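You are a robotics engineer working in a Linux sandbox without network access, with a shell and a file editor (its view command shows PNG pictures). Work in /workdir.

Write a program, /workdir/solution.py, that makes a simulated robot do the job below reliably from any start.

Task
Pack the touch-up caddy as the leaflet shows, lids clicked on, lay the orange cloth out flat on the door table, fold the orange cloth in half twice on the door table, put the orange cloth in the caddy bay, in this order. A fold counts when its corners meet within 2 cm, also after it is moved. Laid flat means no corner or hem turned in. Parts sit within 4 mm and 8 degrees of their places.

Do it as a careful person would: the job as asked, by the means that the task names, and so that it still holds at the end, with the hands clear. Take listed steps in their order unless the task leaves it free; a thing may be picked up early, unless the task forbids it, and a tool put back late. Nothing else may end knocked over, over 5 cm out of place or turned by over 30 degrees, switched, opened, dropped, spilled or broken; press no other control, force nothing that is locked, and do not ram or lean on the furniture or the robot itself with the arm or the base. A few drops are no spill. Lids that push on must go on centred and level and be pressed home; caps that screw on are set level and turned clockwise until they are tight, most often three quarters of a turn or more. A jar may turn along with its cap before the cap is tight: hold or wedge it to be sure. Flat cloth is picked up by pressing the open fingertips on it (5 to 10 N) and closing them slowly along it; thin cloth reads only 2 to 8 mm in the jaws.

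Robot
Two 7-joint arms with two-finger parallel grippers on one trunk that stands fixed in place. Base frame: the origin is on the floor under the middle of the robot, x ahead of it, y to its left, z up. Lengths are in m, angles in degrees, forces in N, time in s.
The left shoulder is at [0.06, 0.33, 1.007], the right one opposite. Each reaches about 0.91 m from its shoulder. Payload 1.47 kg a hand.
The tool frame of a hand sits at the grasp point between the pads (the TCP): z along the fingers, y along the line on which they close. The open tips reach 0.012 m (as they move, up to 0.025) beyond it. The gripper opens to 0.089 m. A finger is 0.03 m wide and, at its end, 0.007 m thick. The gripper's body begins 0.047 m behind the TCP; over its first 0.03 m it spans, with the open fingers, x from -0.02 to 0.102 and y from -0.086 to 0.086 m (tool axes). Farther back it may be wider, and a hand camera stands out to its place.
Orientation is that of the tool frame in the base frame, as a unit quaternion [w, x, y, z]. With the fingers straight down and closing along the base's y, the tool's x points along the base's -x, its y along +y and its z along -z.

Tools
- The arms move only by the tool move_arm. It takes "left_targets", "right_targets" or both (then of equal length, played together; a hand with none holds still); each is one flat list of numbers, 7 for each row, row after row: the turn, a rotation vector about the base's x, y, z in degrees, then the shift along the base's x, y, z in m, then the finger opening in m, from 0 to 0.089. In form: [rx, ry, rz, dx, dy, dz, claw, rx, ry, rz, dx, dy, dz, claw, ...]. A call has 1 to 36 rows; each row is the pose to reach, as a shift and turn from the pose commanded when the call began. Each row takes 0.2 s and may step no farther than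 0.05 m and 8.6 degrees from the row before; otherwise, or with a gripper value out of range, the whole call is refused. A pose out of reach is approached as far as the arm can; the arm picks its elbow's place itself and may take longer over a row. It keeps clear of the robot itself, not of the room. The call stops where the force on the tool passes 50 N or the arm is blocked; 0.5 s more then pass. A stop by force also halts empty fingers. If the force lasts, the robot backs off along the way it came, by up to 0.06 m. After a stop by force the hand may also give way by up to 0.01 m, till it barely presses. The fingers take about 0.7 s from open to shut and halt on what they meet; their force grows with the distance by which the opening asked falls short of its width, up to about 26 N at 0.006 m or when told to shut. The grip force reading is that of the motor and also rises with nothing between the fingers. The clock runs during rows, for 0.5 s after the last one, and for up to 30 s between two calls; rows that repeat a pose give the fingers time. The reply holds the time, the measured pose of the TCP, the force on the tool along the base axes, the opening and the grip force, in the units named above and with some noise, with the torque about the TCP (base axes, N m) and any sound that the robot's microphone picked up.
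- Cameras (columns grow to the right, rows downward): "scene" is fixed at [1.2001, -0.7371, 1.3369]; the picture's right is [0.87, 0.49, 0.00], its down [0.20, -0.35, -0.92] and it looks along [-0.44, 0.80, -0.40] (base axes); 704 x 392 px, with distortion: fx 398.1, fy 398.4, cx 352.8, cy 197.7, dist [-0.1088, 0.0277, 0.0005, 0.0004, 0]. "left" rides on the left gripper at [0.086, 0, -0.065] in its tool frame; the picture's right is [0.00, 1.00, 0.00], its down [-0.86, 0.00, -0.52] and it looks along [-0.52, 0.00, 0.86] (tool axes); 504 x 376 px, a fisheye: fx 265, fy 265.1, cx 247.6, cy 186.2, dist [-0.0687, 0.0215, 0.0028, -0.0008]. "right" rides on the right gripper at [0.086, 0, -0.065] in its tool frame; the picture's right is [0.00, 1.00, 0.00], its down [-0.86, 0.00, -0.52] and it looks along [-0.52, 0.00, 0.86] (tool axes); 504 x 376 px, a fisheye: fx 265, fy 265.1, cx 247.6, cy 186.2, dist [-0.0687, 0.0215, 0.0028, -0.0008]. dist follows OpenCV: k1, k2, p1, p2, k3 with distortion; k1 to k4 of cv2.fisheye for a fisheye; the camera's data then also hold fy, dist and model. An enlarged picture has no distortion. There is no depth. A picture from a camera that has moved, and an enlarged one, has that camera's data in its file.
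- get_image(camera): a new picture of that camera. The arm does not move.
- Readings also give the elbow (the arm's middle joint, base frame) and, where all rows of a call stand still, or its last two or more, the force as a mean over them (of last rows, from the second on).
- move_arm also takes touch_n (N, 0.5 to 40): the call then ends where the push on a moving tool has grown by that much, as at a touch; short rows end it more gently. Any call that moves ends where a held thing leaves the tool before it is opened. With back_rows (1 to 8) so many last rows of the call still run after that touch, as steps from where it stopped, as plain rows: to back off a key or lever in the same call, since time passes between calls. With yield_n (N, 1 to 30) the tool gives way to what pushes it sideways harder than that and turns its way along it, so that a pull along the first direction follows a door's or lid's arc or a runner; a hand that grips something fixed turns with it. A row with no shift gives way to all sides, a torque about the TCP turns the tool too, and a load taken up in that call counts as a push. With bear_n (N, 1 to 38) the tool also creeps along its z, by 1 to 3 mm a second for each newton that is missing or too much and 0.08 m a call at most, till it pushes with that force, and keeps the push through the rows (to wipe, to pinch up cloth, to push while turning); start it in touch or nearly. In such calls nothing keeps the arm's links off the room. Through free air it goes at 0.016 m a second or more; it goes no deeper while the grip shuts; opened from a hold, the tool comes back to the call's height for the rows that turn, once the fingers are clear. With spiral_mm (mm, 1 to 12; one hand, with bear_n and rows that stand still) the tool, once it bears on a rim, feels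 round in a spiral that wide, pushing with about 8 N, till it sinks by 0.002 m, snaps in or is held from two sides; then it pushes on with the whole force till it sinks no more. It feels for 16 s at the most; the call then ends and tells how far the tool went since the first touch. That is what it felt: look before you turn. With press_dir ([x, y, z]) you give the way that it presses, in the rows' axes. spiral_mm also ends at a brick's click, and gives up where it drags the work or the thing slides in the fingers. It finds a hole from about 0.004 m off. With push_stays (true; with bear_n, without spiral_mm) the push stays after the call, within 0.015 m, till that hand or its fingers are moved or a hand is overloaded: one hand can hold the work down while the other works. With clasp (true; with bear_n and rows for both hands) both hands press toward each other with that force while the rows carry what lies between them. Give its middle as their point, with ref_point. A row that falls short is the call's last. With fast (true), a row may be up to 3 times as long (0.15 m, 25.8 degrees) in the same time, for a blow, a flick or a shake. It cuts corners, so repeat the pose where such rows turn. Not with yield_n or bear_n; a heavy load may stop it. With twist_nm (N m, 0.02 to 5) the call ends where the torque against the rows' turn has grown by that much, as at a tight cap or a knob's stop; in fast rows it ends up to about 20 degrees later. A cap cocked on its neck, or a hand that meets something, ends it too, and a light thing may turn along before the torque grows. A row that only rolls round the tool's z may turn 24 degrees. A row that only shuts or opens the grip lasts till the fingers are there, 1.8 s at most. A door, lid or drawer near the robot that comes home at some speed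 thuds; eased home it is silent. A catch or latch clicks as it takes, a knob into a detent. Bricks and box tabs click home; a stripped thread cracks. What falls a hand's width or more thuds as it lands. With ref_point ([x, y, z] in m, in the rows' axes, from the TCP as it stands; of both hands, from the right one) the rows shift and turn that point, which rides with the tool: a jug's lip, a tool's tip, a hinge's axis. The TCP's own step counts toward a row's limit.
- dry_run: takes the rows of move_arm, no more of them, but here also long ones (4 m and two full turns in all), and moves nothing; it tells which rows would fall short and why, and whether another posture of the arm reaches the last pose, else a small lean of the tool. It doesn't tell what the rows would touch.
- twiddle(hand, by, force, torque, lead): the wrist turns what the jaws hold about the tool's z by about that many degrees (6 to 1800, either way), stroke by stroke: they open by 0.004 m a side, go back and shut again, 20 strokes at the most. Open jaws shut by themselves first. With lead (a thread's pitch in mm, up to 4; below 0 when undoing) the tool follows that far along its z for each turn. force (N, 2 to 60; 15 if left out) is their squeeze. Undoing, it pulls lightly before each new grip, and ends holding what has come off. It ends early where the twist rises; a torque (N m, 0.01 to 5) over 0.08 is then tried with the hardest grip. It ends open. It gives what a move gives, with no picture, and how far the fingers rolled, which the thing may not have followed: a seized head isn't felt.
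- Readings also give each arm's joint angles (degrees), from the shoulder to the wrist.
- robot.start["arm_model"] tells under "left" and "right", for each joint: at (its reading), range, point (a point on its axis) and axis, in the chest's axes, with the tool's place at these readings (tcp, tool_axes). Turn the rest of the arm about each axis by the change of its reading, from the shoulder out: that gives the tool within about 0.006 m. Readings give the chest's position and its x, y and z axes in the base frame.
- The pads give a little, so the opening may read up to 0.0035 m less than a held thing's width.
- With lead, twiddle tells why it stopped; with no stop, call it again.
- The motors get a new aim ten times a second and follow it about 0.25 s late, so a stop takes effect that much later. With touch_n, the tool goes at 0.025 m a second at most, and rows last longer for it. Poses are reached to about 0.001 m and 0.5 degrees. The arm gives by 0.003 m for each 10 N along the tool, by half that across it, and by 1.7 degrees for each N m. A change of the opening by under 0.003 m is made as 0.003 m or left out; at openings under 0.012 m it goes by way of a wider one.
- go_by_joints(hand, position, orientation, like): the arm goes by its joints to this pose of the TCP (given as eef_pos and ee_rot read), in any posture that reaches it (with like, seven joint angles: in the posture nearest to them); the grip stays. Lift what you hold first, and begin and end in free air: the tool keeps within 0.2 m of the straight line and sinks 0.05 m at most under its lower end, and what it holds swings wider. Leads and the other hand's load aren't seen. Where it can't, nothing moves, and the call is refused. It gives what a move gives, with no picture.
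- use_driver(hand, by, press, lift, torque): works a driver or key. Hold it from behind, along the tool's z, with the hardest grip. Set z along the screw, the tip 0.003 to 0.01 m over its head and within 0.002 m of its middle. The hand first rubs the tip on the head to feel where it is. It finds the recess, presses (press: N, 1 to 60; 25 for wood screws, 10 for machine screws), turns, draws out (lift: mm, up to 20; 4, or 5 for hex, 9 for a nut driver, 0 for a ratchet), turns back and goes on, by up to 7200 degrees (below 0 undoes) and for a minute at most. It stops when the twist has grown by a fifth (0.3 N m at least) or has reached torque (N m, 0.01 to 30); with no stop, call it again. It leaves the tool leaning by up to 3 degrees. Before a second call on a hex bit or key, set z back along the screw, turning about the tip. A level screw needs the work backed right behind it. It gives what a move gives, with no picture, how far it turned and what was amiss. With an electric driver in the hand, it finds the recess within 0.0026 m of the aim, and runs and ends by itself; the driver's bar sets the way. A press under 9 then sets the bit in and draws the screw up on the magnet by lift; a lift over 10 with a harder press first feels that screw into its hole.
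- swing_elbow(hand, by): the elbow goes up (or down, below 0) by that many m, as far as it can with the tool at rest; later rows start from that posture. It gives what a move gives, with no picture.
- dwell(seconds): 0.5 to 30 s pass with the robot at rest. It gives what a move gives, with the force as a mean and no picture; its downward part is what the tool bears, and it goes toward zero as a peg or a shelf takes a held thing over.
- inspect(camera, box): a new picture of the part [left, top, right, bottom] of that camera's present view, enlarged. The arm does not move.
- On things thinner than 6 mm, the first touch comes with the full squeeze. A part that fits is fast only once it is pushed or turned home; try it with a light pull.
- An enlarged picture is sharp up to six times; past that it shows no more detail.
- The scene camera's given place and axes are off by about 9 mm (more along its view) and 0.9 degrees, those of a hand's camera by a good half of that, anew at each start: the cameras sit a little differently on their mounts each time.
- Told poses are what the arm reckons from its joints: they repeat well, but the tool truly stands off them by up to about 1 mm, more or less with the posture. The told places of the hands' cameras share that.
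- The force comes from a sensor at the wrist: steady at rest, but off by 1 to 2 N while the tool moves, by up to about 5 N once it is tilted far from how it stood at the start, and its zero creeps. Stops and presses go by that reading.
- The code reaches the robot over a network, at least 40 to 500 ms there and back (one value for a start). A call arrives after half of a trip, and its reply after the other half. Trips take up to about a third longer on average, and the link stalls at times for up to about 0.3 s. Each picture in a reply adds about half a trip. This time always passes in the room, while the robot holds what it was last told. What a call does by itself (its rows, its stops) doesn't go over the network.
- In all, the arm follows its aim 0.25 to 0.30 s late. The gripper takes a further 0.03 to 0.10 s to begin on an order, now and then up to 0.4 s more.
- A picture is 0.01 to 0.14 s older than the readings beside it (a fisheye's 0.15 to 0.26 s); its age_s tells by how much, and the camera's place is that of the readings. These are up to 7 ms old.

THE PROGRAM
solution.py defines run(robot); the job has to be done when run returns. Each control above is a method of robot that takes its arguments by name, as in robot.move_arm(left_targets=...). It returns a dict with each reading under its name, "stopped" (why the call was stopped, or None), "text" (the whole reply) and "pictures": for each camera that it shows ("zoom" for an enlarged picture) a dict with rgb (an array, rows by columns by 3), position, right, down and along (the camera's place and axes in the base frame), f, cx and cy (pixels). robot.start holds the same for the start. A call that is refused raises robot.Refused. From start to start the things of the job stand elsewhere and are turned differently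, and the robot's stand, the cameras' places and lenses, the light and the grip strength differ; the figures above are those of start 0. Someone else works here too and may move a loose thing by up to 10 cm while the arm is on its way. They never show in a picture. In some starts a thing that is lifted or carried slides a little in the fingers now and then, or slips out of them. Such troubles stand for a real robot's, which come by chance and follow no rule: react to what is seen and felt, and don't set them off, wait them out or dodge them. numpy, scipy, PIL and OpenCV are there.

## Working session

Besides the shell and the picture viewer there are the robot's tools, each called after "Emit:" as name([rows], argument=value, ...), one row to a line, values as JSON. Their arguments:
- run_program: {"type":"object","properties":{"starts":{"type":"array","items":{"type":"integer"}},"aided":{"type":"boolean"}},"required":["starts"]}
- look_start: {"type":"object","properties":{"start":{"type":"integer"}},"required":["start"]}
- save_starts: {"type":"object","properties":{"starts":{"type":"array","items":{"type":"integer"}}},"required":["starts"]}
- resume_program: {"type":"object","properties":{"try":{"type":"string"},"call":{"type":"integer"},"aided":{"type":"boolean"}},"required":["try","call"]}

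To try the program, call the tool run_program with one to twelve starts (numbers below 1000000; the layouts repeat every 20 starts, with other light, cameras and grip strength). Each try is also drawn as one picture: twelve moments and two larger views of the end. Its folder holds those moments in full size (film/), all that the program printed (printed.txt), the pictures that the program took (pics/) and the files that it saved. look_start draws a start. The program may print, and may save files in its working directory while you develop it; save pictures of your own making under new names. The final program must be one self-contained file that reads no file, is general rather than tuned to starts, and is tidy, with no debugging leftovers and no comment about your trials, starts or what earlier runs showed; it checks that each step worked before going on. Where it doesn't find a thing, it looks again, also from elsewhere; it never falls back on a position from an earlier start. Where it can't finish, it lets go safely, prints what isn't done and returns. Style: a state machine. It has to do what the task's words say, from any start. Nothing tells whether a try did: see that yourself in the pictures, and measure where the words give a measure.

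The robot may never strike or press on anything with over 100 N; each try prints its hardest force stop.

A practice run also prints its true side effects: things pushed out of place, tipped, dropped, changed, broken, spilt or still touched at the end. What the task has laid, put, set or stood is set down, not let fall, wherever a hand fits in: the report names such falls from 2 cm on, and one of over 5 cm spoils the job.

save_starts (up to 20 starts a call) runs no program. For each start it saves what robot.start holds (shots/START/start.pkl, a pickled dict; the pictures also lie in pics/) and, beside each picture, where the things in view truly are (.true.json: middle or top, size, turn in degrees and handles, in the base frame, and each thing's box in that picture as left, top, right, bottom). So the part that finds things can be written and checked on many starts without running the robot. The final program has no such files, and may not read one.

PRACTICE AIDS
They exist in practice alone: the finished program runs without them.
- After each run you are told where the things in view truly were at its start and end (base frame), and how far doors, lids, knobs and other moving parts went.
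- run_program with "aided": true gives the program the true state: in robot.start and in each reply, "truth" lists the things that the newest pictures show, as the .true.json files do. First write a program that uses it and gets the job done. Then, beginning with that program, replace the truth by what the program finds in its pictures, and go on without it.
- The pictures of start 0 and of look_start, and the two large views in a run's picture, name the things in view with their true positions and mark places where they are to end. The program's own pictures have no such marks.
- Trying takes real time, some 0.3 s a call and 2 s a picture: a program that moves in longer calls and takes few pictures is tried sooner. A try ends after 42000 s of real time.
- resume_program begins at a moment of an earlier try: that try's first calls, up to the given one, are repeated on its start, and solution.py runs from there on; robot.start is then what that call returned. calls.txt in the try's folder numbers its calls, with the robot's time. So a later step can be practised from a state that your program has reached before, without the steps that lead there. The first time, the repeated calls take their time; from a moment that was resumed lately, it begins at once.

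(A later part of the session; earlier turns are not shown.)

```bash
        if abs(outline.share - 0.5) < 0.05 and short.max() < SIDE / 2 + 0.018 and abs(long - SIDE).max() < 0.02 and outline.gaps.max() < 0.014:
            self.folds = 1
            return self.fold_second
        return self.look_at_cloth

    def fold_second(self):
        if self.fold(125, 0.013, ALL_LAYERS, (0, -180), 0, 90, np.array([0.48, self.y])):
            return self.check_second_fold
        self.count_lay()
        return self.check_first_fold

    def check_second_fold(self):
        outline = self.see_in_room()
        if abs(outline.share - 0.26) < 0.04 and abs(outline.sides - SIDE / 2).max() < 0.025:
            self.folds = 2
            return self.stow
        return self.look_at_cloth

    # ---- into the bay

    def stow(self):
        """Carries the folded cloth by its closed corner, where all layers are joined, and draws it out along the bay's diagonal."""
        rig, arm, outline, rack = self.rig, self.left, self.outline, self.job.rack
        closed = (outline.corners @ along(135)).argmax()
        inward = unit(outline.corners[closed - 2] - outline.corners[closed])
        tip = outline.corners[closed] + outline.gaps[closed] * inward
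        pinch = self.plan(arm, tip + 0.024 * inward, [heading(inward) + 90], ONE_LAYER, inward)
        if not pinch or not self.pinch([pinch]):
            self.count_lay()
            return self.check_second_fold
        drop, way, yaw = length(outline.corners[closed - 2] - pinch.held), along(rack[2] - 48), rack[2] - 138
        end = placed(rack, BAY_MIDDLE) + (drop - SIDE / 8 ** 0.5 - 0.008) * way
        start = end - (drop + 0.012) * way
        floor = BAY_FLOOR - TABLE
        rig.go(arm, arm.carrying(pinch.held + 0.6 * drop * inward, 0.75 * drop, pinch.yaw), arm.carrying(pinch.held + drop * inward, drop + 0.06, pinch.yaw), step=0.025)
        dbg_shot(self, 'lifted', arm.p)  #dbg
        rig.go(arm, *[arm.carrying(arm.p[:2] + share * (start - arm.p[:2]), drop + 0.06, pinch.yaw + share * (yaw - pinch.yaw)) for share in (1 / 3, 2 / 3, 1)], step=0.025, still=3)
        dbg_shot(self, 'over', start)  #dbg
        rig.go(arm, arm.carrying(start, drop + floor + 0.02, yaw), arm.carrying(start + 0.01 * way, drop + floor, yaw),
               arm.carrying(end - 0.02 * way, floor + 0.028, yaw), arm.carrying(end, floor + 0.012, yaw), step=0.02)
        dbg('stowed', arm.width)  #dbg
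        self.unpinch([Pinch(arm, end + 0.014 * way, BAY_FLOOR + 0.002, yaw, 0, 0.028, -way)])
        rig.go(arm, arm.carrying(arm.p[:2], 0.3, 0))
        return self.check_bay

    def check_bay(self):
        rack = self.job.rack
        outline = self.see(rack[1] + np.array([0, -0.3, -0.55]), BAY_FLOOR + 0.004)
        inside = (abs(own(rack, outline.rim) - BAY_MIDDLE) < BAY_HALF + 0.006).all()
        self.stowed = inside and abs(outline.share - 0.25) < 0.05
        return self.job.standing.bring_back if self.stowed else self.look_at_cloth
E
cat > src/h_job.py <<'E'


class Job:
    """What the states share, and the first and last states."""

    LEFT_POSTURE, RIGHT_POSTURE = [-30, 0, 0, 80, 15, 60, -35], [10, -30, 0, 100, 0, 70, 10]

    def __init__(self, robot):
        self.rig = Rig(robot)
        self.eye = Eye(self.rig)
        self.rack = self.wood = None   # pose of the caddy's rack; tints of its bare wood
        self.packing, self.standing, self.folding = Packing(self), Standing(self), Folding(self)

    def get_ready(self):
        """Turns both hands so that their cameras are on the far side."""
        rig, (left, right) = self.rig, self.rig.arms
        rig.move({left: [(at(left.p, 1.25), None)] * 2, right: [([0.3, right.p[1], 1.22], None), ([0.3, -0.2, 1.25], None)]})
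        rig.swing(right, [0.33, -0.25, 1.2], tool(0, 30), self.RIGHT_POSTURE)
        rig.swing(left, *self.eye.pose([0.55, 0.6, 1.33], 0, 28), self.LEFT_POSTURE)
        return self.packing.find_caddy

    def give_up(self):
        """Lowers whatever the hands hold until it touches, lets go, and puts the stand back."""
        for arm in self.rig.arms:
            if arm.claw < arm.width and arm.width > HOLDING:
                self.rig.go(arm, (at(arm.p, TABLE + 0.03), None), step=0.02, touch_n=4)
                self.rig.go(arm, (None, None, min(arm.width + 0.02, WIDE)), still=2)
            self.rig.go(arm, (arm.p - 0.08 * arm.R[:, 2], None))
        return self.standing.bring_back if self.standing.goal is not None else self.withdraw

    def withdraw(self):
        left = self.rig.left
        self.rig.go(left, (at(left.p, max(left.p[2], 1.2)), None))

    def undone(self):
        standing, folding = self.standing, self.folding
        steps = [(f'packing the {seat.colour} {seat.kind.name}', seat.filled) for seat in self.packing.seats] or [('packing the caddy', False)]
        steps += [('laying the cloth flat', folding.flat), ('folding the cloth twice', folding.folds == 2), ('putting the cloth in the bay', folding.stowed),
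                  ('putting the leaflet back', standing.home is None or length(standing.pose[:2] - standing.home[:2]) < 0.04)]
        return [step for step, done in steps if not done]


def run(robot):
    job = Job(robot)
    state, after_trouble = job.get_ready, [job.give_up, job.withdraw]
    state = dbg_begin(job, state)  #dbg
    while state:
        try:
            dbg_state(job, state)  #dbg
            state = state()
        except (Trouble, robot.Refused) as trouble:
            print('Trouble:', trouble)
            state = after_trouble.pop(0) if after_trouble else None
    undone = job.undone()
    print('Not done: ' + '; '.join(undone) if undone else 'All done.')
E
python - <<'E'
s=open('/workdir/dev/job_pack.py').read()
import re
s=s.replace('''    def __init__(self, rig, eye):
        self.rig, self.eye, self.arm = rig, eye, rig.left
        self.rack = self.wood = self.seat = self.way = self.held = None''','''    def __init__(self, job):
        self.job, self.rig, self.eye, self.arm = job, job.rig, job.eye, job.rig.left
        self.seat = self.way = self.held = None''')
s=s.replace('self.rack','self.job.rack').replace('self.wood','self.job.wood')
s=re.sub(r"( +)print\((.*)\)\n", r"\1dbg(\2)  #dbg\n", s)
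s=s.replace("        if stopped: print('   CARRY', stopped, self.arm.width)\n","")
s=s.replace("np.linalg.norm(own(self.job.rack, pose) - seat.spot) < 0.002","length(own(self.job.rack, pose) - seat.spot) < 0.004")
a=s.index("            if seat.kind is JAR:\n                lid ="); b=s.index("        return self.choose_part")
s=s[:a]+s[b:]
s=s.replace('''        waiting = [s for s in self.seats if not s.filled and s.tries < 6]
        if not waiting:
            return None
        step = [s for s in waiting if s.kind is waiting[0].kind]
''','''        waiting = [s for s in self.seats if not s.filled]
        if not waiting:
            return self.job.standing.note_place
        step = [s for s in waiting if s.kind is waiting[0].kind and s.tries < 6]
        if not step:
            raise Trouble(f'the {waiting[0].colour} {waiting[0].kind.name} could not be packed')
''')
a=s.index("    def press_lid("); b=s.index("    def let_go(")
s=s[:a]+'''    def press_lid(self):
        """Lets go of the lid and presses on its middle with the fingertips, harder and harder, until it snaps home."""
        rig, arm, yaw = self.rig, self.arm, self.way.leave_yaw
        goal, top = self.goal(self.seat)[:2], LID.home + LID.height
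        tilt = arm.least_tilt(goal + HALF_FINGER * along(yaw), top - 0.02, yaw)
        p, R = tip_pose(goal + min(0.004 * tilt, HALF_FINGER) * along(yaw), top, yaw, tilt, 0.008)
        rig.go(arm, (None, None, self.way.opening), (None, None), (arm.p + 0.02 * UP, None))
        for force in (16, 27, 38, 38):
            rig.go(arm, (p + 0.014 * UP, R, 0.008), (p + 0.007 * UP, R), still=1)
            rig.go(arm, (None, None), still=4, bear_n=force, press_dir=[0, 0, -1])
            dbg('   thumb', force, (arm.p - p) * 1e3, arm.force, heard(rig))  #dbg
            home = 'snap' in rig.reply['text'] or 'click' in rig.reply['text']
            rig.go(arm, (arm.p + 0.045 * UP, None), step=0.015)
            dbg('   lifted', (arm.p - p) * 1e3, arm.force)  #dbg
            if home:
                break
        return self.check_rack

'''+s[b:]
s=s.replace("            e0 = self.foot() - at(aim, kind.mouth)\n","").replace("            e1 = self.foot() - at(aim, kind.mouth)\n","").replace(" e0 * 1e3, e1 * 1e3,","")
open('/workdir/src/f_pack.py','w').write(s)
E
cat > src/z_dbg.py <<'E'


import builtins
from itertools import combinations
np.set_printoptions(precision=3, suppress=True, linewidth=220)
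DBG = dict(n=0, stop=None)
def dbg(*a):
    with open('log.txt', 'a') as f: builtins.print(*a, file=f)
def tru(things):
    d = {}
    for t in things or []: d.setdefault(t['name'], t)
    return d
def true_near(things, xy):
    c = [t for t in things or [] if 'centre' in t and 'yaw' in t]
    t = min(c, key=lambda t: np.linalg.norm(np.array(t['centre'][:2]) - xy[:2]), default=None)
    return t and (t['centre'], t['yaw'], t.get('tilt'))
def heard(rig): return [l for l in rig.reply['text'].split('\n') if not l.startswith(('left', 'right', 'time', 'chest'))][:3]
def dbg_move(rig, tracks, first, options):
    miss = {a.side: ((a.p - t[first:first + 36][-1][0]) * 1e3).round() for a, t in tracks.items()}
    if 'touch_n' not in options and 'bear_n' not in options and (rig.reply['stopped'] or max(length(m) for m in miss.values()) > 5): dbg('  !move', rig.reply['time_s'], miss, str(heard(rig))[:400])
def dbg_save(im, tag):
    im = np.ascontiguousarray(im); cv2.putText(im, '%s %s' % (DBG.get('k', ''), tag), (5, im.shape[0] - 8), 0, 0.7, (255, 255, 255)); cv2.imwrite('see%02d.png' % DBG['n'], im); DBG['n'] += 1
def dbg_cloth(s):
    o = s.outline; c = tru(s.eye.truth).get('orange cloth'); C = np.array(c['own_corners']) if c else np.zeros((4, 3))
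    dbg('SEE', DBG['n'], DBG['state'], s.last, 't', s.rig.reply['time_s'], 'share %.3f' % o.share, 'sides', (o.sides * 1e3).round(), 'gaps', (o.gaps * 1e3).round(), c and c['lies_open'], 'd', (np.array([length(a - b) for a, b in combinations(C, 2)]) * 1e3).round(), 'z', (C[:, 2] * 1e3 - 880).round())
    im = np.clip(o.plan.rgb, 0, 255).astype(np.uint8)[..., ::-1].copy()
    for t in o.tips: cv2.putText(im, '%d' % t.angle, tuple(o.plan.cells(t.xy).astype(int).tolist()), 0, 0.4, (255, 255, 255))
    for q in C: cv2.circle(im, tuple(o.plan.cells(q).astype(int).tolist()), 2, (255, 0, 0), -1)
    big = np.full((430, 500, 3), 60, np.uint8); h, w = min(im.shape[0], 430), min(im.shape[1], 500); big[(430 - h) // 2:(430 - h) // 2 + h, (500 - w) // 2:(500 - w) // 2 + w] = im[:h, :w]
    dbg_save(big, '%s %s' % (DBG['state'][:11], s.last or ''))
def dbg_shot(s, tag, xy, half=0.19, z=0.98):
    cam = DBG['scene']; d = (at(xy, z) - cam['position']) @ np.stack([cam['right'], cam['down'], cam['along']], 1); u = np.array([cam['cx'], cam['cy']]) + cam['f'] * d[:2] / d[2]; h = cam['f'] * half / d[2]
    try: r = s.rig.robot.inspect(camera='scene', box=[int(v) for v in (*np.clip(u - (h, 0.86 * h), 0, (660, 350)), *np.clip(u + (h, 0.86 * h), 40, (704, 392)))])
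    except Exception as e: return dbg('no shot', e)
    c = tru(r.get('truth')).get('orange cloth'); dbg('SHOT', DBG['n'], tag, s.left.width, s.right.width, c and c['own_corners']); dbg_save(cv2.resize(r['pictures']['zoom']['rgb'][..., ::-1], (500, 430)), tag)
def dbg_stand(s, pose):
    t = tru(s.eye.truth).get('leaflet'); dbg('stand', pose, round(spot_stand.score, 2), t and (t['centre'], t['yaw']))
def dbg_state(job, state):
    DBG['state'] = state.__name__
    if state.__self__ is not job.packing: dbg('>', state.__name__, job.rig.reply['time_s'])
    dbg_hook(job, state)
def dbg_begin(job, state):
    robot = job.rig.robot; pics = robot.start.setdefault('pictures', {})
    for cam in ('left', 'scene'):
        if cam not in pics: pics.update(robot.get_image(camera=cam)['pictures'])
    DBG['scene'] = pics['scene']
    return dbg_first(job, state)
def dbg_hook(job, state): pass
def dbg_first(job, state): return state
E
cat > mk.sh <<'E'
#!/bin/bash
# mk.sh [experiment files]: dev build;  mk.sh final: without debug lines
cd /workdir
if [ "$1" = final ]; then cat src/[a-h]_*.py | grep -v '#dbg' > solution.py; else cat src/[a-h]_*.py src/z_dbg.py "$@" > solution.py; fi
python -m py_compile solution.py
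E
cat > dev/x4.py <<'E'
def dbg_first(job, state):
    job.wood = np.array([0.18678, 0.25541, 4.6655]); job.eye.mount = np.array([0.0020925, -0.0046335, 0.0060855, -0.0023327, -0.0030777, 0.0024285])
    job.rack = np.array([0.655, 0.68, 0]); job.standing.home = np.array([0.508, 0.084, 2]); job.standing.pose = np.array([0.921, 0.1, 0])
    job.folding.see_in_room()
    return job.folding.fold_first
def dbg_hook(job, state):
    global BAY_FLOOR
    if state.__name__ == 'stow': BAY_FLOOR = TABLE; job.rack = np.array([0.665, 0.40, 0]); job.folding.plan = lambda arm, xy, yaws, opening, inward: plan_pinch(arm, xy, TABLE, yaws, opening, inward, np.zeros((1, 3)))
    if state.__name__ in ('look_at_cloth', 'bring_back'): raise SystemExit
E
./mk.sh dev/x4.py
cat > tmp/fake.py <<'E'
import sys,glob,json,pickle,os; exec(open('/workdir/solution.py').read())
def dbg(*a): print(*a)
class FakeRobot:
    Refused=KeyError
    def __init__(s):
        s.start=pickle.load(open('/workdir/shots/0/start.pkl','rb')); s.st=dict(s.start); s.st['stopped']=None; s.t=0
    def move_arm(s,**kw):
        for side in ('left','right'):
            if side+'_targets' in kw:
                rows=np.reshape(kw[side+'_targets'],(-1,7)); d=np.diff(np.vstack([np.zeros(7),rows]),axis=0); assert np.linalg.norm(d[:,3:6],axis=1).max()<0.05
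                Rs=Rot.from_rotvec(np.vstack([np.zeros(3),rows[:,:3]]),degrees=True); assert np.degrees((Rs[1:]*Rs[:-1].inv()).magnitude()).max()<8.6
                r=rows[-1]; w,x,y,z=s.st[side+'_ee_rot']; x,y,z,w=(Rot.from_rotvec(r[:3],degrees=True)*Rot.from_quat([x,y,z,w])).as_quat()
                s.st[side+'_ee_rot']=[w,x,y,z]; s.st[side+'_eef_pos']=np.array(s.st[side+'_eef_pos'])+r[3:6]; s.st[side+'_width']=max(r[6],0.002); n=len(rows)
        s.st['time_s']+=n*0.2+0.7; return dict(s.st)
    def go_by_joints(s,hand,position,orientation,like): s.st[hand+'_eef_pos']=position; s.st[hand+'_ee_rot']=orientation; return dict(s.st)
    def inspect(s,**k): return {'pictures':{'zoom':dict(s.start['pictures']['left'])}}
def outline(f,wy=0.119):
    im=cv2.imread('/workdir/'+f)[...,::-1].astype(np.float32); o=Map.__new__(Map); o.cell=0.001; o.origin=np.array([0.84,wy+0.28]); rows,cols=np.indices(im.shape[:2]); o.grid=o.xy(np.dstack([cols,rows])); o.rgb=im; o.seen=im.max(2)>0
    return Outline(o,cloth_mask(o,np.median(tints(im[50:,:60].reshape(-1,3)),0)))
os.chdir('/workdir/tmp')
E
cat > tmp/t4.py <<'E'
exec(open('/workdir/tmp/fake.py').read())
seq=iter(['runs/014_start4/see08.png','runs/013_start4/see05.png','runs/013_start11/see07.png','runs/013_start11/see07.png'])
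def see(s,*a):
    s.outline=outline(next(seq)); o=s.outline; print('see',o.share,o.sides,o.gaps); return o
Folding.see=see
rb=FakeRobot(); rb.go_by_joints('left',[.5,.1,1.27],[0,1,0,0],0); rb.go_by_joints('right',[.42,-.3,1.17],[0,1,0,0],0); rb.start.update(rb.st); run(rb)
E
python tmp/t4.py
```

```text
see 1.012726326742976 [0.321 0.314 0.321 0.314] [0.011 0.003 0.008 0.012]
> fold_first 0.0
pinch None [([0.61, 0.267], 89, np.float64(0.0), 0.002), ([0.606, -0.019], 89, np.float64(0.0), 0.002)]
SHOT 0 up 0.002 0.002 None
folded 0.002 0.002
> check_first_fold 16.900000000000002
see 0.5132986472424557 [0.32  0.159 0.32  0.159] [0.004 0.007 0.009 0.004]
> fold_second 16.900000000000002
pinch None [([0.542, 0.139], 125, np.float64(0.0), 0.002), ([0.616, 0.033], -55, np.float64(0.0), 0.002)]
SHOT 1 up 0.002 0.002 None
folded 0.002 0.002
> check_second_fold 33.2
see 0.265681581685744 [0.173 0.169 0.173 0.169] [0.01  0.024 0.022 0.009]
> stow 33.2
pinch None [([0.502, 0.168], 48, np.float64(0.0), 0.002)]
SHOT 2 lifted 0.002 0.018 None
SHOT 3 over 0.002 0.018 None
stowed 0.002
> check_bay 61.6
see 0.265681581685744 [0.173 0.169 0.173 0.169] [0.01  0.024 0.022 0.009]
> look_at_cloth 61.6
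```

```bash
cd /workdir; ls; ls src dev runs; cat mk.sh
```

```text
__pycache__
dev
mk.sh
pics
runs
shots
solution.py
src
start0
tmp
dev:
base.py
cloth.py
dbg.py
e1.py
e2.py
e3.py
e4.py
e5.py
e6.py
e7.py
e8.py
e9.py
job_pack.py
kin.py
lab.py
motion.py
pack.py
rows.py
sheet.py
util.py
vis.py
x1.py
x2.py
x3.py
x4.py

runs:
003_start4
004_start3
005_start3
006_start3
007_start0
007_start10
007_start17
007_start4
008_start0
008_start10
008_start13
008_start14
008_start17
008_start19
008_start3
008_start4
009_start3
010_start11
010_start17
010_start3
010_start8
011_start16
011_start3
011_start4
011_start8
012_start0
012_start10
012_start11
012_start13
012_start14
012_start16
012_start17
012_start18
012_start2
012_start3
012_start5
012_start8
013_start0
013_start1
013_start11
013_start13
013_start16
013_start18
013_start3
013_start4
013_start6
013_start7
013_start8
013_start9
014_start4
015_start4
016_start4
017_start4
018_start14
018_start16
018_start2
018_start3
018_start7
018_start9

src:
a_motion.py
b_vis.py
c_parts.py
d_stand.py
e_cloth.py
f_pack.py
g_fold.py
h_job.py
z_dbg.py
#!/bin/bash
# mk.sh [experiment files]: dev build;  mk.sh final: without debug lines
cd /workdir
if [ "$1" = final ]; then cat src/[a-h]_*.py | grep -v '#dbg' > solution.py; else cat src/[a-h]_*.py src/z_dbg.py "$@" > solution.py; fi
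python -m py_compile solution.py
```

```bash
cd /workdir; wc -l src/*; cat src/a_motion.py src/b_vis.py
```

```text
  182 src/a_motion.py
  150 src/b_vis.py
  205 src/c_parts.py
   48 src/d_stand.py
  137 src/e_cloth.py
  240 src/f_pack.py
  376 src/g_fold.py
   55 src/h_job.py
   49 src/z_dbg.py
 1442 total
"""Packs the touch-up caddy, lays the orange cloth out, folds it twice and puts it into the caddy's bay.

The job is a state machine: every state is a method that does one step, checks it and returns the next state.
The left hand's camera does all the looking. The leaflet's stand is slid aside for the work with both hands and put back.
Lengths are in metres, angles in degrees.
"""
from dataclasses import dataclass
from itertools import permutations, product

import cv2
import numpy as np
from scipy.ndimage import gaussian_filter1d
from scipy.optimize import least_squares
from scipy.spatial.transform import Rotation as Rot

TABLE, TABLE_NEAR, TABLE_FAR = 0.88, 0.4, 1.0
UP = np.array([0.0, 0.0, 1.0])
WIDE = 0.089
HALF_FINGER = 0.014
CAMERA_PLACE = np.array([0.086, 0.0, -0.065])
CAMERA_AXES = np.array([[0.0, 1.0, 0.0], [-0.857, 0.0, -0.515], [-0.515, 0.0, 0.857]]).T


class Trouble(Exception):
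    """The job cannot go on."""


# ---------------------------------------------------------------- geometry

def at(xy, z):
    xy = np.asarray(xy, float)[..., :2]
    return np.concatenate([xy, np.broadcast_to(z, xy.shape[:-1])[..., None]], -1)


def along(angle):
    return np.stack([np.cos(np.radians(angle)), np.sin(np.radians(angle))], -1)


def turned(xy, angle):
    return np.asarray(xy, float) @ np.array([along(angle), along(angle + 90)])


def length(v):
    return np.linalg.norm(v, axis=-1)


def unit(v):
    return np.asarray(v, float) / np.maximum(length(v), 1e-9)[..., None]


def cross(a, b):
    return a[..., 0] * b[..., 1] - a[..., 1] * b[..., 0]


def heading(v):
    return float(np.degrees(np.arctan2(v[1], v[0])))


def wrap(angle, period=360.0):
    return (angle + period / 2) % period - period / 2


def placed(pose, xy):
    """Points of a thing's own frame in the base frame; its pose is (x, y, yaw)."""
    return pose[:2] + turned(np.asarray(xy)[..., :2], pose[2])


def own(pose, xy):
    """Points of the base frame in a thing's own frame."""
    return turned(np.asarray(xy)[..., :2] - pose[:2], -pose[2])


# ---------------------------------------------------------------- arms

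def tool(yaw, tilt=0.0):
    """Orientation with the camera's side toward `yaw` and the fingers tilted that way from straight down."""
    return Rot.from_euler('ZY', [yaw, -tilt], degrees=True).as_matrix() @ np.diag([1.0, -1.0, -1.0])


def tip_length(opening):
    return 0.025 - 2.2 * (opening - 0.012) ** 2


def tip_pose(xy, z, yaw, tilt, opening):
    """Pose that has the fingertips over a spot with their lowest edge at z."""
    R = tool(yaw, tilt)
    return at(xy, z + HALF_FINGER * abs(R[2, 0])) - tip_length(opening) * R[:, 2], R


def clearance(p, R, opening, cloud):
    """Least distance from the hand to the points; below zero where it would hit them."""
    x, y, z = ((cloud - p) @ R).T
    behind = tip_length(opening) - z
    fingers = np.max([abs(x) - 0.015, abs(y) - opening / 2 - 0.0075 - 0.5 * np.clip(behind, 0, 0.055), -behind], 0)
    body = np.max([abs(x - 0.04) - 0.065, abs(y) - 0.086, z + 0.047], 0)
    wrist = np.max([abs(x) - 0.05, abs(y) - 0.086, z + 0.075], 0)
    return min(fingers.min(), body.min(), wrist.min())


class Arm:
    """One arm's latest readings, and its reach."""

    def __init__(self, side):
        self.side = side
        self.shoulder = np.array([0.06, 0.33 if side == 'left' else -0.33, 1.007])
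        self.claw = WIDE
        self.p = self.R = self.width = self.force = None

    def read(self, reply):
        w, x, y, z = reply[self.side + '_ee_rot']
        self.p, self.R = np.array(reply[self.side + '_eef_pos']), Rot.from_quat([x, y, z, w]).as_matrix()
        self.width, self.force = reply[self.side + '_width'], np.array(reply[self.side + '_contact_force'])

    def reaches(self, p, R):
        to_wrist = p - 0.247 * R[:, 2] - self.shoulder
        ahead = to_wrist @ R[:, 2]
        return np.hypot(ahead, np.sqrt(to_wrist @ to_wrist - ahead ** 2) - 0.076) < 0.63

    def least_tilt(self, xy, z, yaw):
        """The least tilt with which the fingertips reach a spot; 90 if there is none."""
        return next((tilt for tilt in np.arange(0, 60, 2.0) if self.reaches(*tip_pose(xy, z, yaw, tilt, 0.03))), 90.0)

    def carrying(self, xy, height, yaw, lean=(0.0, 0.0)):
        """Pose with the shut fingertips that high over the table. They point by `lean` degrees along x and y, and farther out if the reach asks for it."""
        for extra in range(0, 70, 2):
            x, y = lean + extra * unit(xy - self.shoulder[:2])
            R = Rot.from_rotvec([y, -x, 0], degrees=True).as_matrix() @ tool(yaw)
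            p = at(xy, TABLE + height) - tip_length(0) * R[:, 2]
            if self.reaches(p, R):
                return p, R
        raise Trouble(f'the {self.side} arm does not reach {np.round(xy, 2)}')


class Rig:
    """Moves the arms through poses of the base frame."""

    def __init__(self, robot):
        self.robot = robot
        self.arms = self.left, self.right = Arm('left'), Arm('right')
        self.reply = None
        self.read(robot.start)

    def read(self, reply):
        self.reply = reply
        for arm in self.arms:
            arm.read(reply)
        return reply['stopped']

    def move(self, plans, step=0.045, still=0, **options):
        """Each arm of `plans` passes its equally many goals (position, orientation[, opening]), where None keeps a value. Returns why it stopped, if so."""
        tracks = {arm: [(arm.p, arm.R, arm.claw)] for arm in plans}
        for goals in zip(*plans.values()):
            legs = {}
            for arm, goal in zip(plans, goals):
                last = tracks[arm][-1]
                p, R, claw = [old if new is None else new for old, new in zip(last, (*goal, None))]
                legs[arm] = last, np.asarray(p) - last[0], Rot.from_matrix(R @ last[1].T).as_rotvec(), claw - last[2]
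            count = int(np.ceil(max(max(length(shift) / step, np.degrees(length(turn)) / 8, 1) for _, shift, turn, _ in legs.values())))
            for arm, ((p, R, claw), shift, turn, widening) in legs.items():
                tracks[arm] += [(p + s * shift, Rot.from_rotvec(s * turn).as_matrix() @ R, claw + s * widening) for s in np.arange(1, count + 1) / count]
        tracks = {arm: track[1:] + track[-1:] * still for arm, track in tracks.items()}
        for first in range(0, max(map(len, tracks.values())), 36):
            rows = {}
            for arm, track in tracks.items():
                part = track[first:first + 36]
                arm.claw = part[-1][2]
                rows[arm.side + '_targets'] = [float(v) for p, R, claw in part for v in (
                    *Rot.from_matrix(R @ arm.R.T).as_rotvec(degrees=True), *(p - arm.p), np.clip(claw, 0, WIDE))]
            stopped = self.read(self.robot.move_arm(**rows, **options))
            dbg_move(self, tracks, first, options)  #dbg
            if stopped:
                return stopped
            if any(length(arm.p - track[first:first + 36][-1][0]) > 0.012 for arm, track in tracks.items()) and 'bear_n' not in options:
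                return 'fell short'
        return None

    def go(self, arm, *goals, **options):
        return self.move({arm: goals}, **options)

    def swing(self, arm, p, R, like):
        x, y, z, w = Rot.from_matrix(R).as_quat()
        return self.read(self.robot.go_by_joints(hand=arm.side, position=[float(v) for v in p], orientation=[w, x, y, z], like=like))


# ---------------------------------------------------------------- pictures

class View:
    """An enlarged (undistorted) picture of a hand camera, corrected for how the camera sits on its mount."""

    def __init__(self, picture, mount):
        axes = Rot.from_matrix(np.stack([picture['right'], picture['down'], picture['along']], 1)).as_matrix()
        self.picture = picture
        self.position = picture['position'] + axes @ mount[:3]
        self.axes = axes @ Rot.from_rotvec(mount[3:]).as_matrix()
        self.middle = np.array([picture['cx'], picture['cy']])

    def pixels(self, points):
        d = (points - self.position) @ self.axes
        return self.middle + self.picture['f'] * d[..., :2] / np.maximum(d[..., 2:], 1e-3)

    def points(self, pixels, z):
        rays = at((pixels - self.middle) / self.picture['f'], 1.0) @ self.axes.T
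        return (self.position + rays * ((z - self.position[2]) / rays[..., 2])[..., None])[..., :2]

    def colours(self, points):
        """Colours at a two-dimensional array of points; black outside the picture."""
        return cv2.remap(self.picture['rgb'].astype(np.float32), self.pixels(points).astype(np.float32), None, cv2.INTER_LINEAR)


class Map:
    """A view redrawn on a level plane: rows run along -x, columns along -y."""

    def __init__(self, view, centre, half, z=TABLE, cell=0.001):
        self.cell, self.origin = cell, np.asarray(centre[:2]) + half
        rows, columns = np.indices(np.round(2 * np.broadcast_to(half, 2) / cell).astype(int))
        self.grid = self.xy(np.dstack([columns, rows]))
        self.rgb = view.colours(at(self.grid, z))
        self.seen = cv2.erode((self.rgb.max(2) > 0).astype(np.uint8), np.ones((7, 7), np.uint8)) > 0

    def xy(self, cells):
        return self.origin - np.asarray(cells, float)[..., ::-1] * self.cell

    def cells(self, xy):
        return ((self.origin - np.asarray(xy)[..., :2]) / self.cell)[..., ::-1]


def tints(rgb):
    """Log ratios red/green and green/blue, and log brightness."""
    red, green, blue = np.moveaxis(np.log(rgb + 4), -1, 0)
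    return np.stack([red - green, green - blue, green], -1)


class Eye:
    """The left hand's camera."""

    def __init__(self, rig):
        self.rig, self.arm, self.mount = rig, rig.left, np.zeros(6)

    def pose(self, position, yaw=0.0, tilt=31.0):
        R = tool(yaw, tilt)
        return np.asarray(position) - R @ CAMERA_PLACE, R

    def look(self, centre, half, z=TABLE):
        """Enlarges the part of the picture that shows this patch."""
        patch = at(np.asarray(centre[:2]) + np.array([(a, b) for a in (-1, 0, 1) for b in (-1, 0, 1)]) * half, z)
        d = ((patch - self.arm.p) @ self.arm.R - CAMERA_PLACE) @ CAMERA_AXES
        lens = self.rig.robot.start['pictures']['left']
        size = np.array(lens['rgb'].shape[1::-1])
        angle = np.arccos(unit(d)[:, 2:])
        pixels = [lens['cx'], lens['cy']] + lens['f'] * unit(d[:, :2]) * angle * (1 + lens['dist'][0] * angle ** 2)
        low, high = np.clip(pixels.min(0) - 6, 0, size - 40), np.clip(pixels.max(0) + 6, 40, size)
        reply = self.rig.robot.inspect(camera='left', box=[int(v) for v in (*low, *high)])
        self.truth = reply.get('truth')  #dbg
        return View(reply['pictures']['zoom'], self.mount)


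# ---------------------------------------------------------------- the caddy

RACK_TOP, BAY_FLOOR = 0.904, 0.885
PITCH = 0.07
SLOT_X, STRIP_X, MARKER_Y = 0.045, 0.0295, 0.035
BAY_MIDDLE, BAY_HALF = np.array([-0.1245, 0.0]), np.array([0.0995, 0.11])


def circle(centre, radius, count):
    normals = along(np.arange(count) * 360 / count + 5)
    return np.hstack([centre + radius * normals, normals])


def rectangle(centre, half):
    rows = []
    for axis in (0, 1):
        normal, side = np.eye(2)[axis], np.eye(2)[1 - axis] * half
        for sign in (-1, 1):
            rows += [[*(centre + sign * normal * half + s * side), *(sign * normal)] for s in np.linspace(-0.7, 0.7, 2 + int(half[1 - axis] / 0.004))]
    return np.array(rows)


COLUMNS = -PITCH, 0.0, PITCH
RACK_RIMS = np.vstack([circle([0, y], 0.01825, 32) for y in COLUMNS] + [circle([0, MARKER_Y], 0.0076, 16)]
                      + [rectangle([SLOT_X, y], [0.008, 0.025]) for y in COLUMNS]
                      + [rectangle([STRIP_X, y], [0.0045, 0.025]) for y in COLUMNS])


def spot_rack(view, centre, half):
    """Rough pose of the rack, by its pattern of dark holes, or None."""
    plan = Map(view, centre, half, RACK_TOP, 0.002)
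    light = cv2.GaussianBlur(tints(plan.rgb)[..., 2], (0, 0), 1)
    offsets = -0.002 * np.moveaxis(np.indices((141, 141)) - 70, 0, -1)
    best = 0.6, None
    for yaw in range(-45, 46, 3):
        x, y = np.moveaxis(turned(offsets, -yaw), -1, 0)
        dark = (np.hypot(x, wrap(y, PITCH)) < 0.018) | (np.hypot(x, y - MARKER_Y) < 0.008)
        area = (abs(x) < 0.023) & (abs(y) < 0.104)
        pattern = np.where(area, dark[area].mean() - dark, 0).astype(np.float32)
        weights = area.astype(np.float32) / area.sum()
        spread = cv2.filter2D(light ** 2, -1, weights) - cv2.filter2D(light, -1, weights) ** 2
        match = cv2.filter2D(light, -1, pattern / area.sum()) / np.sqrt(np.maximum(spread, 0.01)) / pattern[area].std()
        if match.max() > best[0]:
            best = match.max(), np.array([*plan.grid.reshape(-1, 2)[match.argmax()], yaw])
    return best[1]


def find_edges(view, rims, pose, z, reach):
    """Pixels of the strongest edges across the rims (rows of point and normal), and which of them were found."""
    steps = np.arange(-reach, reach, 0.0001)
    points = at(placed(pose, rims[:, None, :2] + steps[:, None] * rims[:, None, 2:]), z)
    colours = view.colours(points)
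    strength = length(gaussian_filter1d(colours, 3, axis=1, order=1))
    best = strength.argmax(1)
    found = (best > 0) & (best < len(steps) - 1) & (strength.max(1) > 0.6) & (colours.max(2).min(1) > 0)
    return view.pixels(points[np.arange(len(best)), best]), found


def fit_rims(pictures, mount, rims, pose, z, reaches, free_mount=False):
    """Fits the pose of rims at height z, and on request the camera's mount, to the pictures. Also gives the share of the rims that agree."""
    spread = np.repeat([0.004, 0.008], 3)

    def views(guess):
        return [View(picture, guess[3:] * spread if free_mount else mount) for picture in pictures]

    def misses(guess):
        gaps = [((turned(view.points(pixels, z) - guess[:2], -guess[2]) - rims[:, :2]) * rims[:, 2:]).sum(1)[found]
                for view, (pixels, found) in zip(views(guess), edges)]
        return np.concatenate([*gaps, 0.0003 * guess[3:], [1e-5 * (guess[2] - pose[2])]]) / 0.0003

    fitted = np.r_[pose, mount / spread] if free_mount else np.array(pose, float)
    for reach in reaches:
        edges = [find_edges(view, rims, fitted[:3], z, reach) for view in views(fitted)]
        fitted = least_squares(misses, fitted, loss='cauchy', f_scale=reach / 0.001, x_scale='jac', max_nfev=40).x
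    agreeing = (abs(misses(fitted)) < 2.5).sum() / len(rims) / len(pictures)
    return fitted[:3], fitted[3:] * spread if free_mount else mount, agreeing
```

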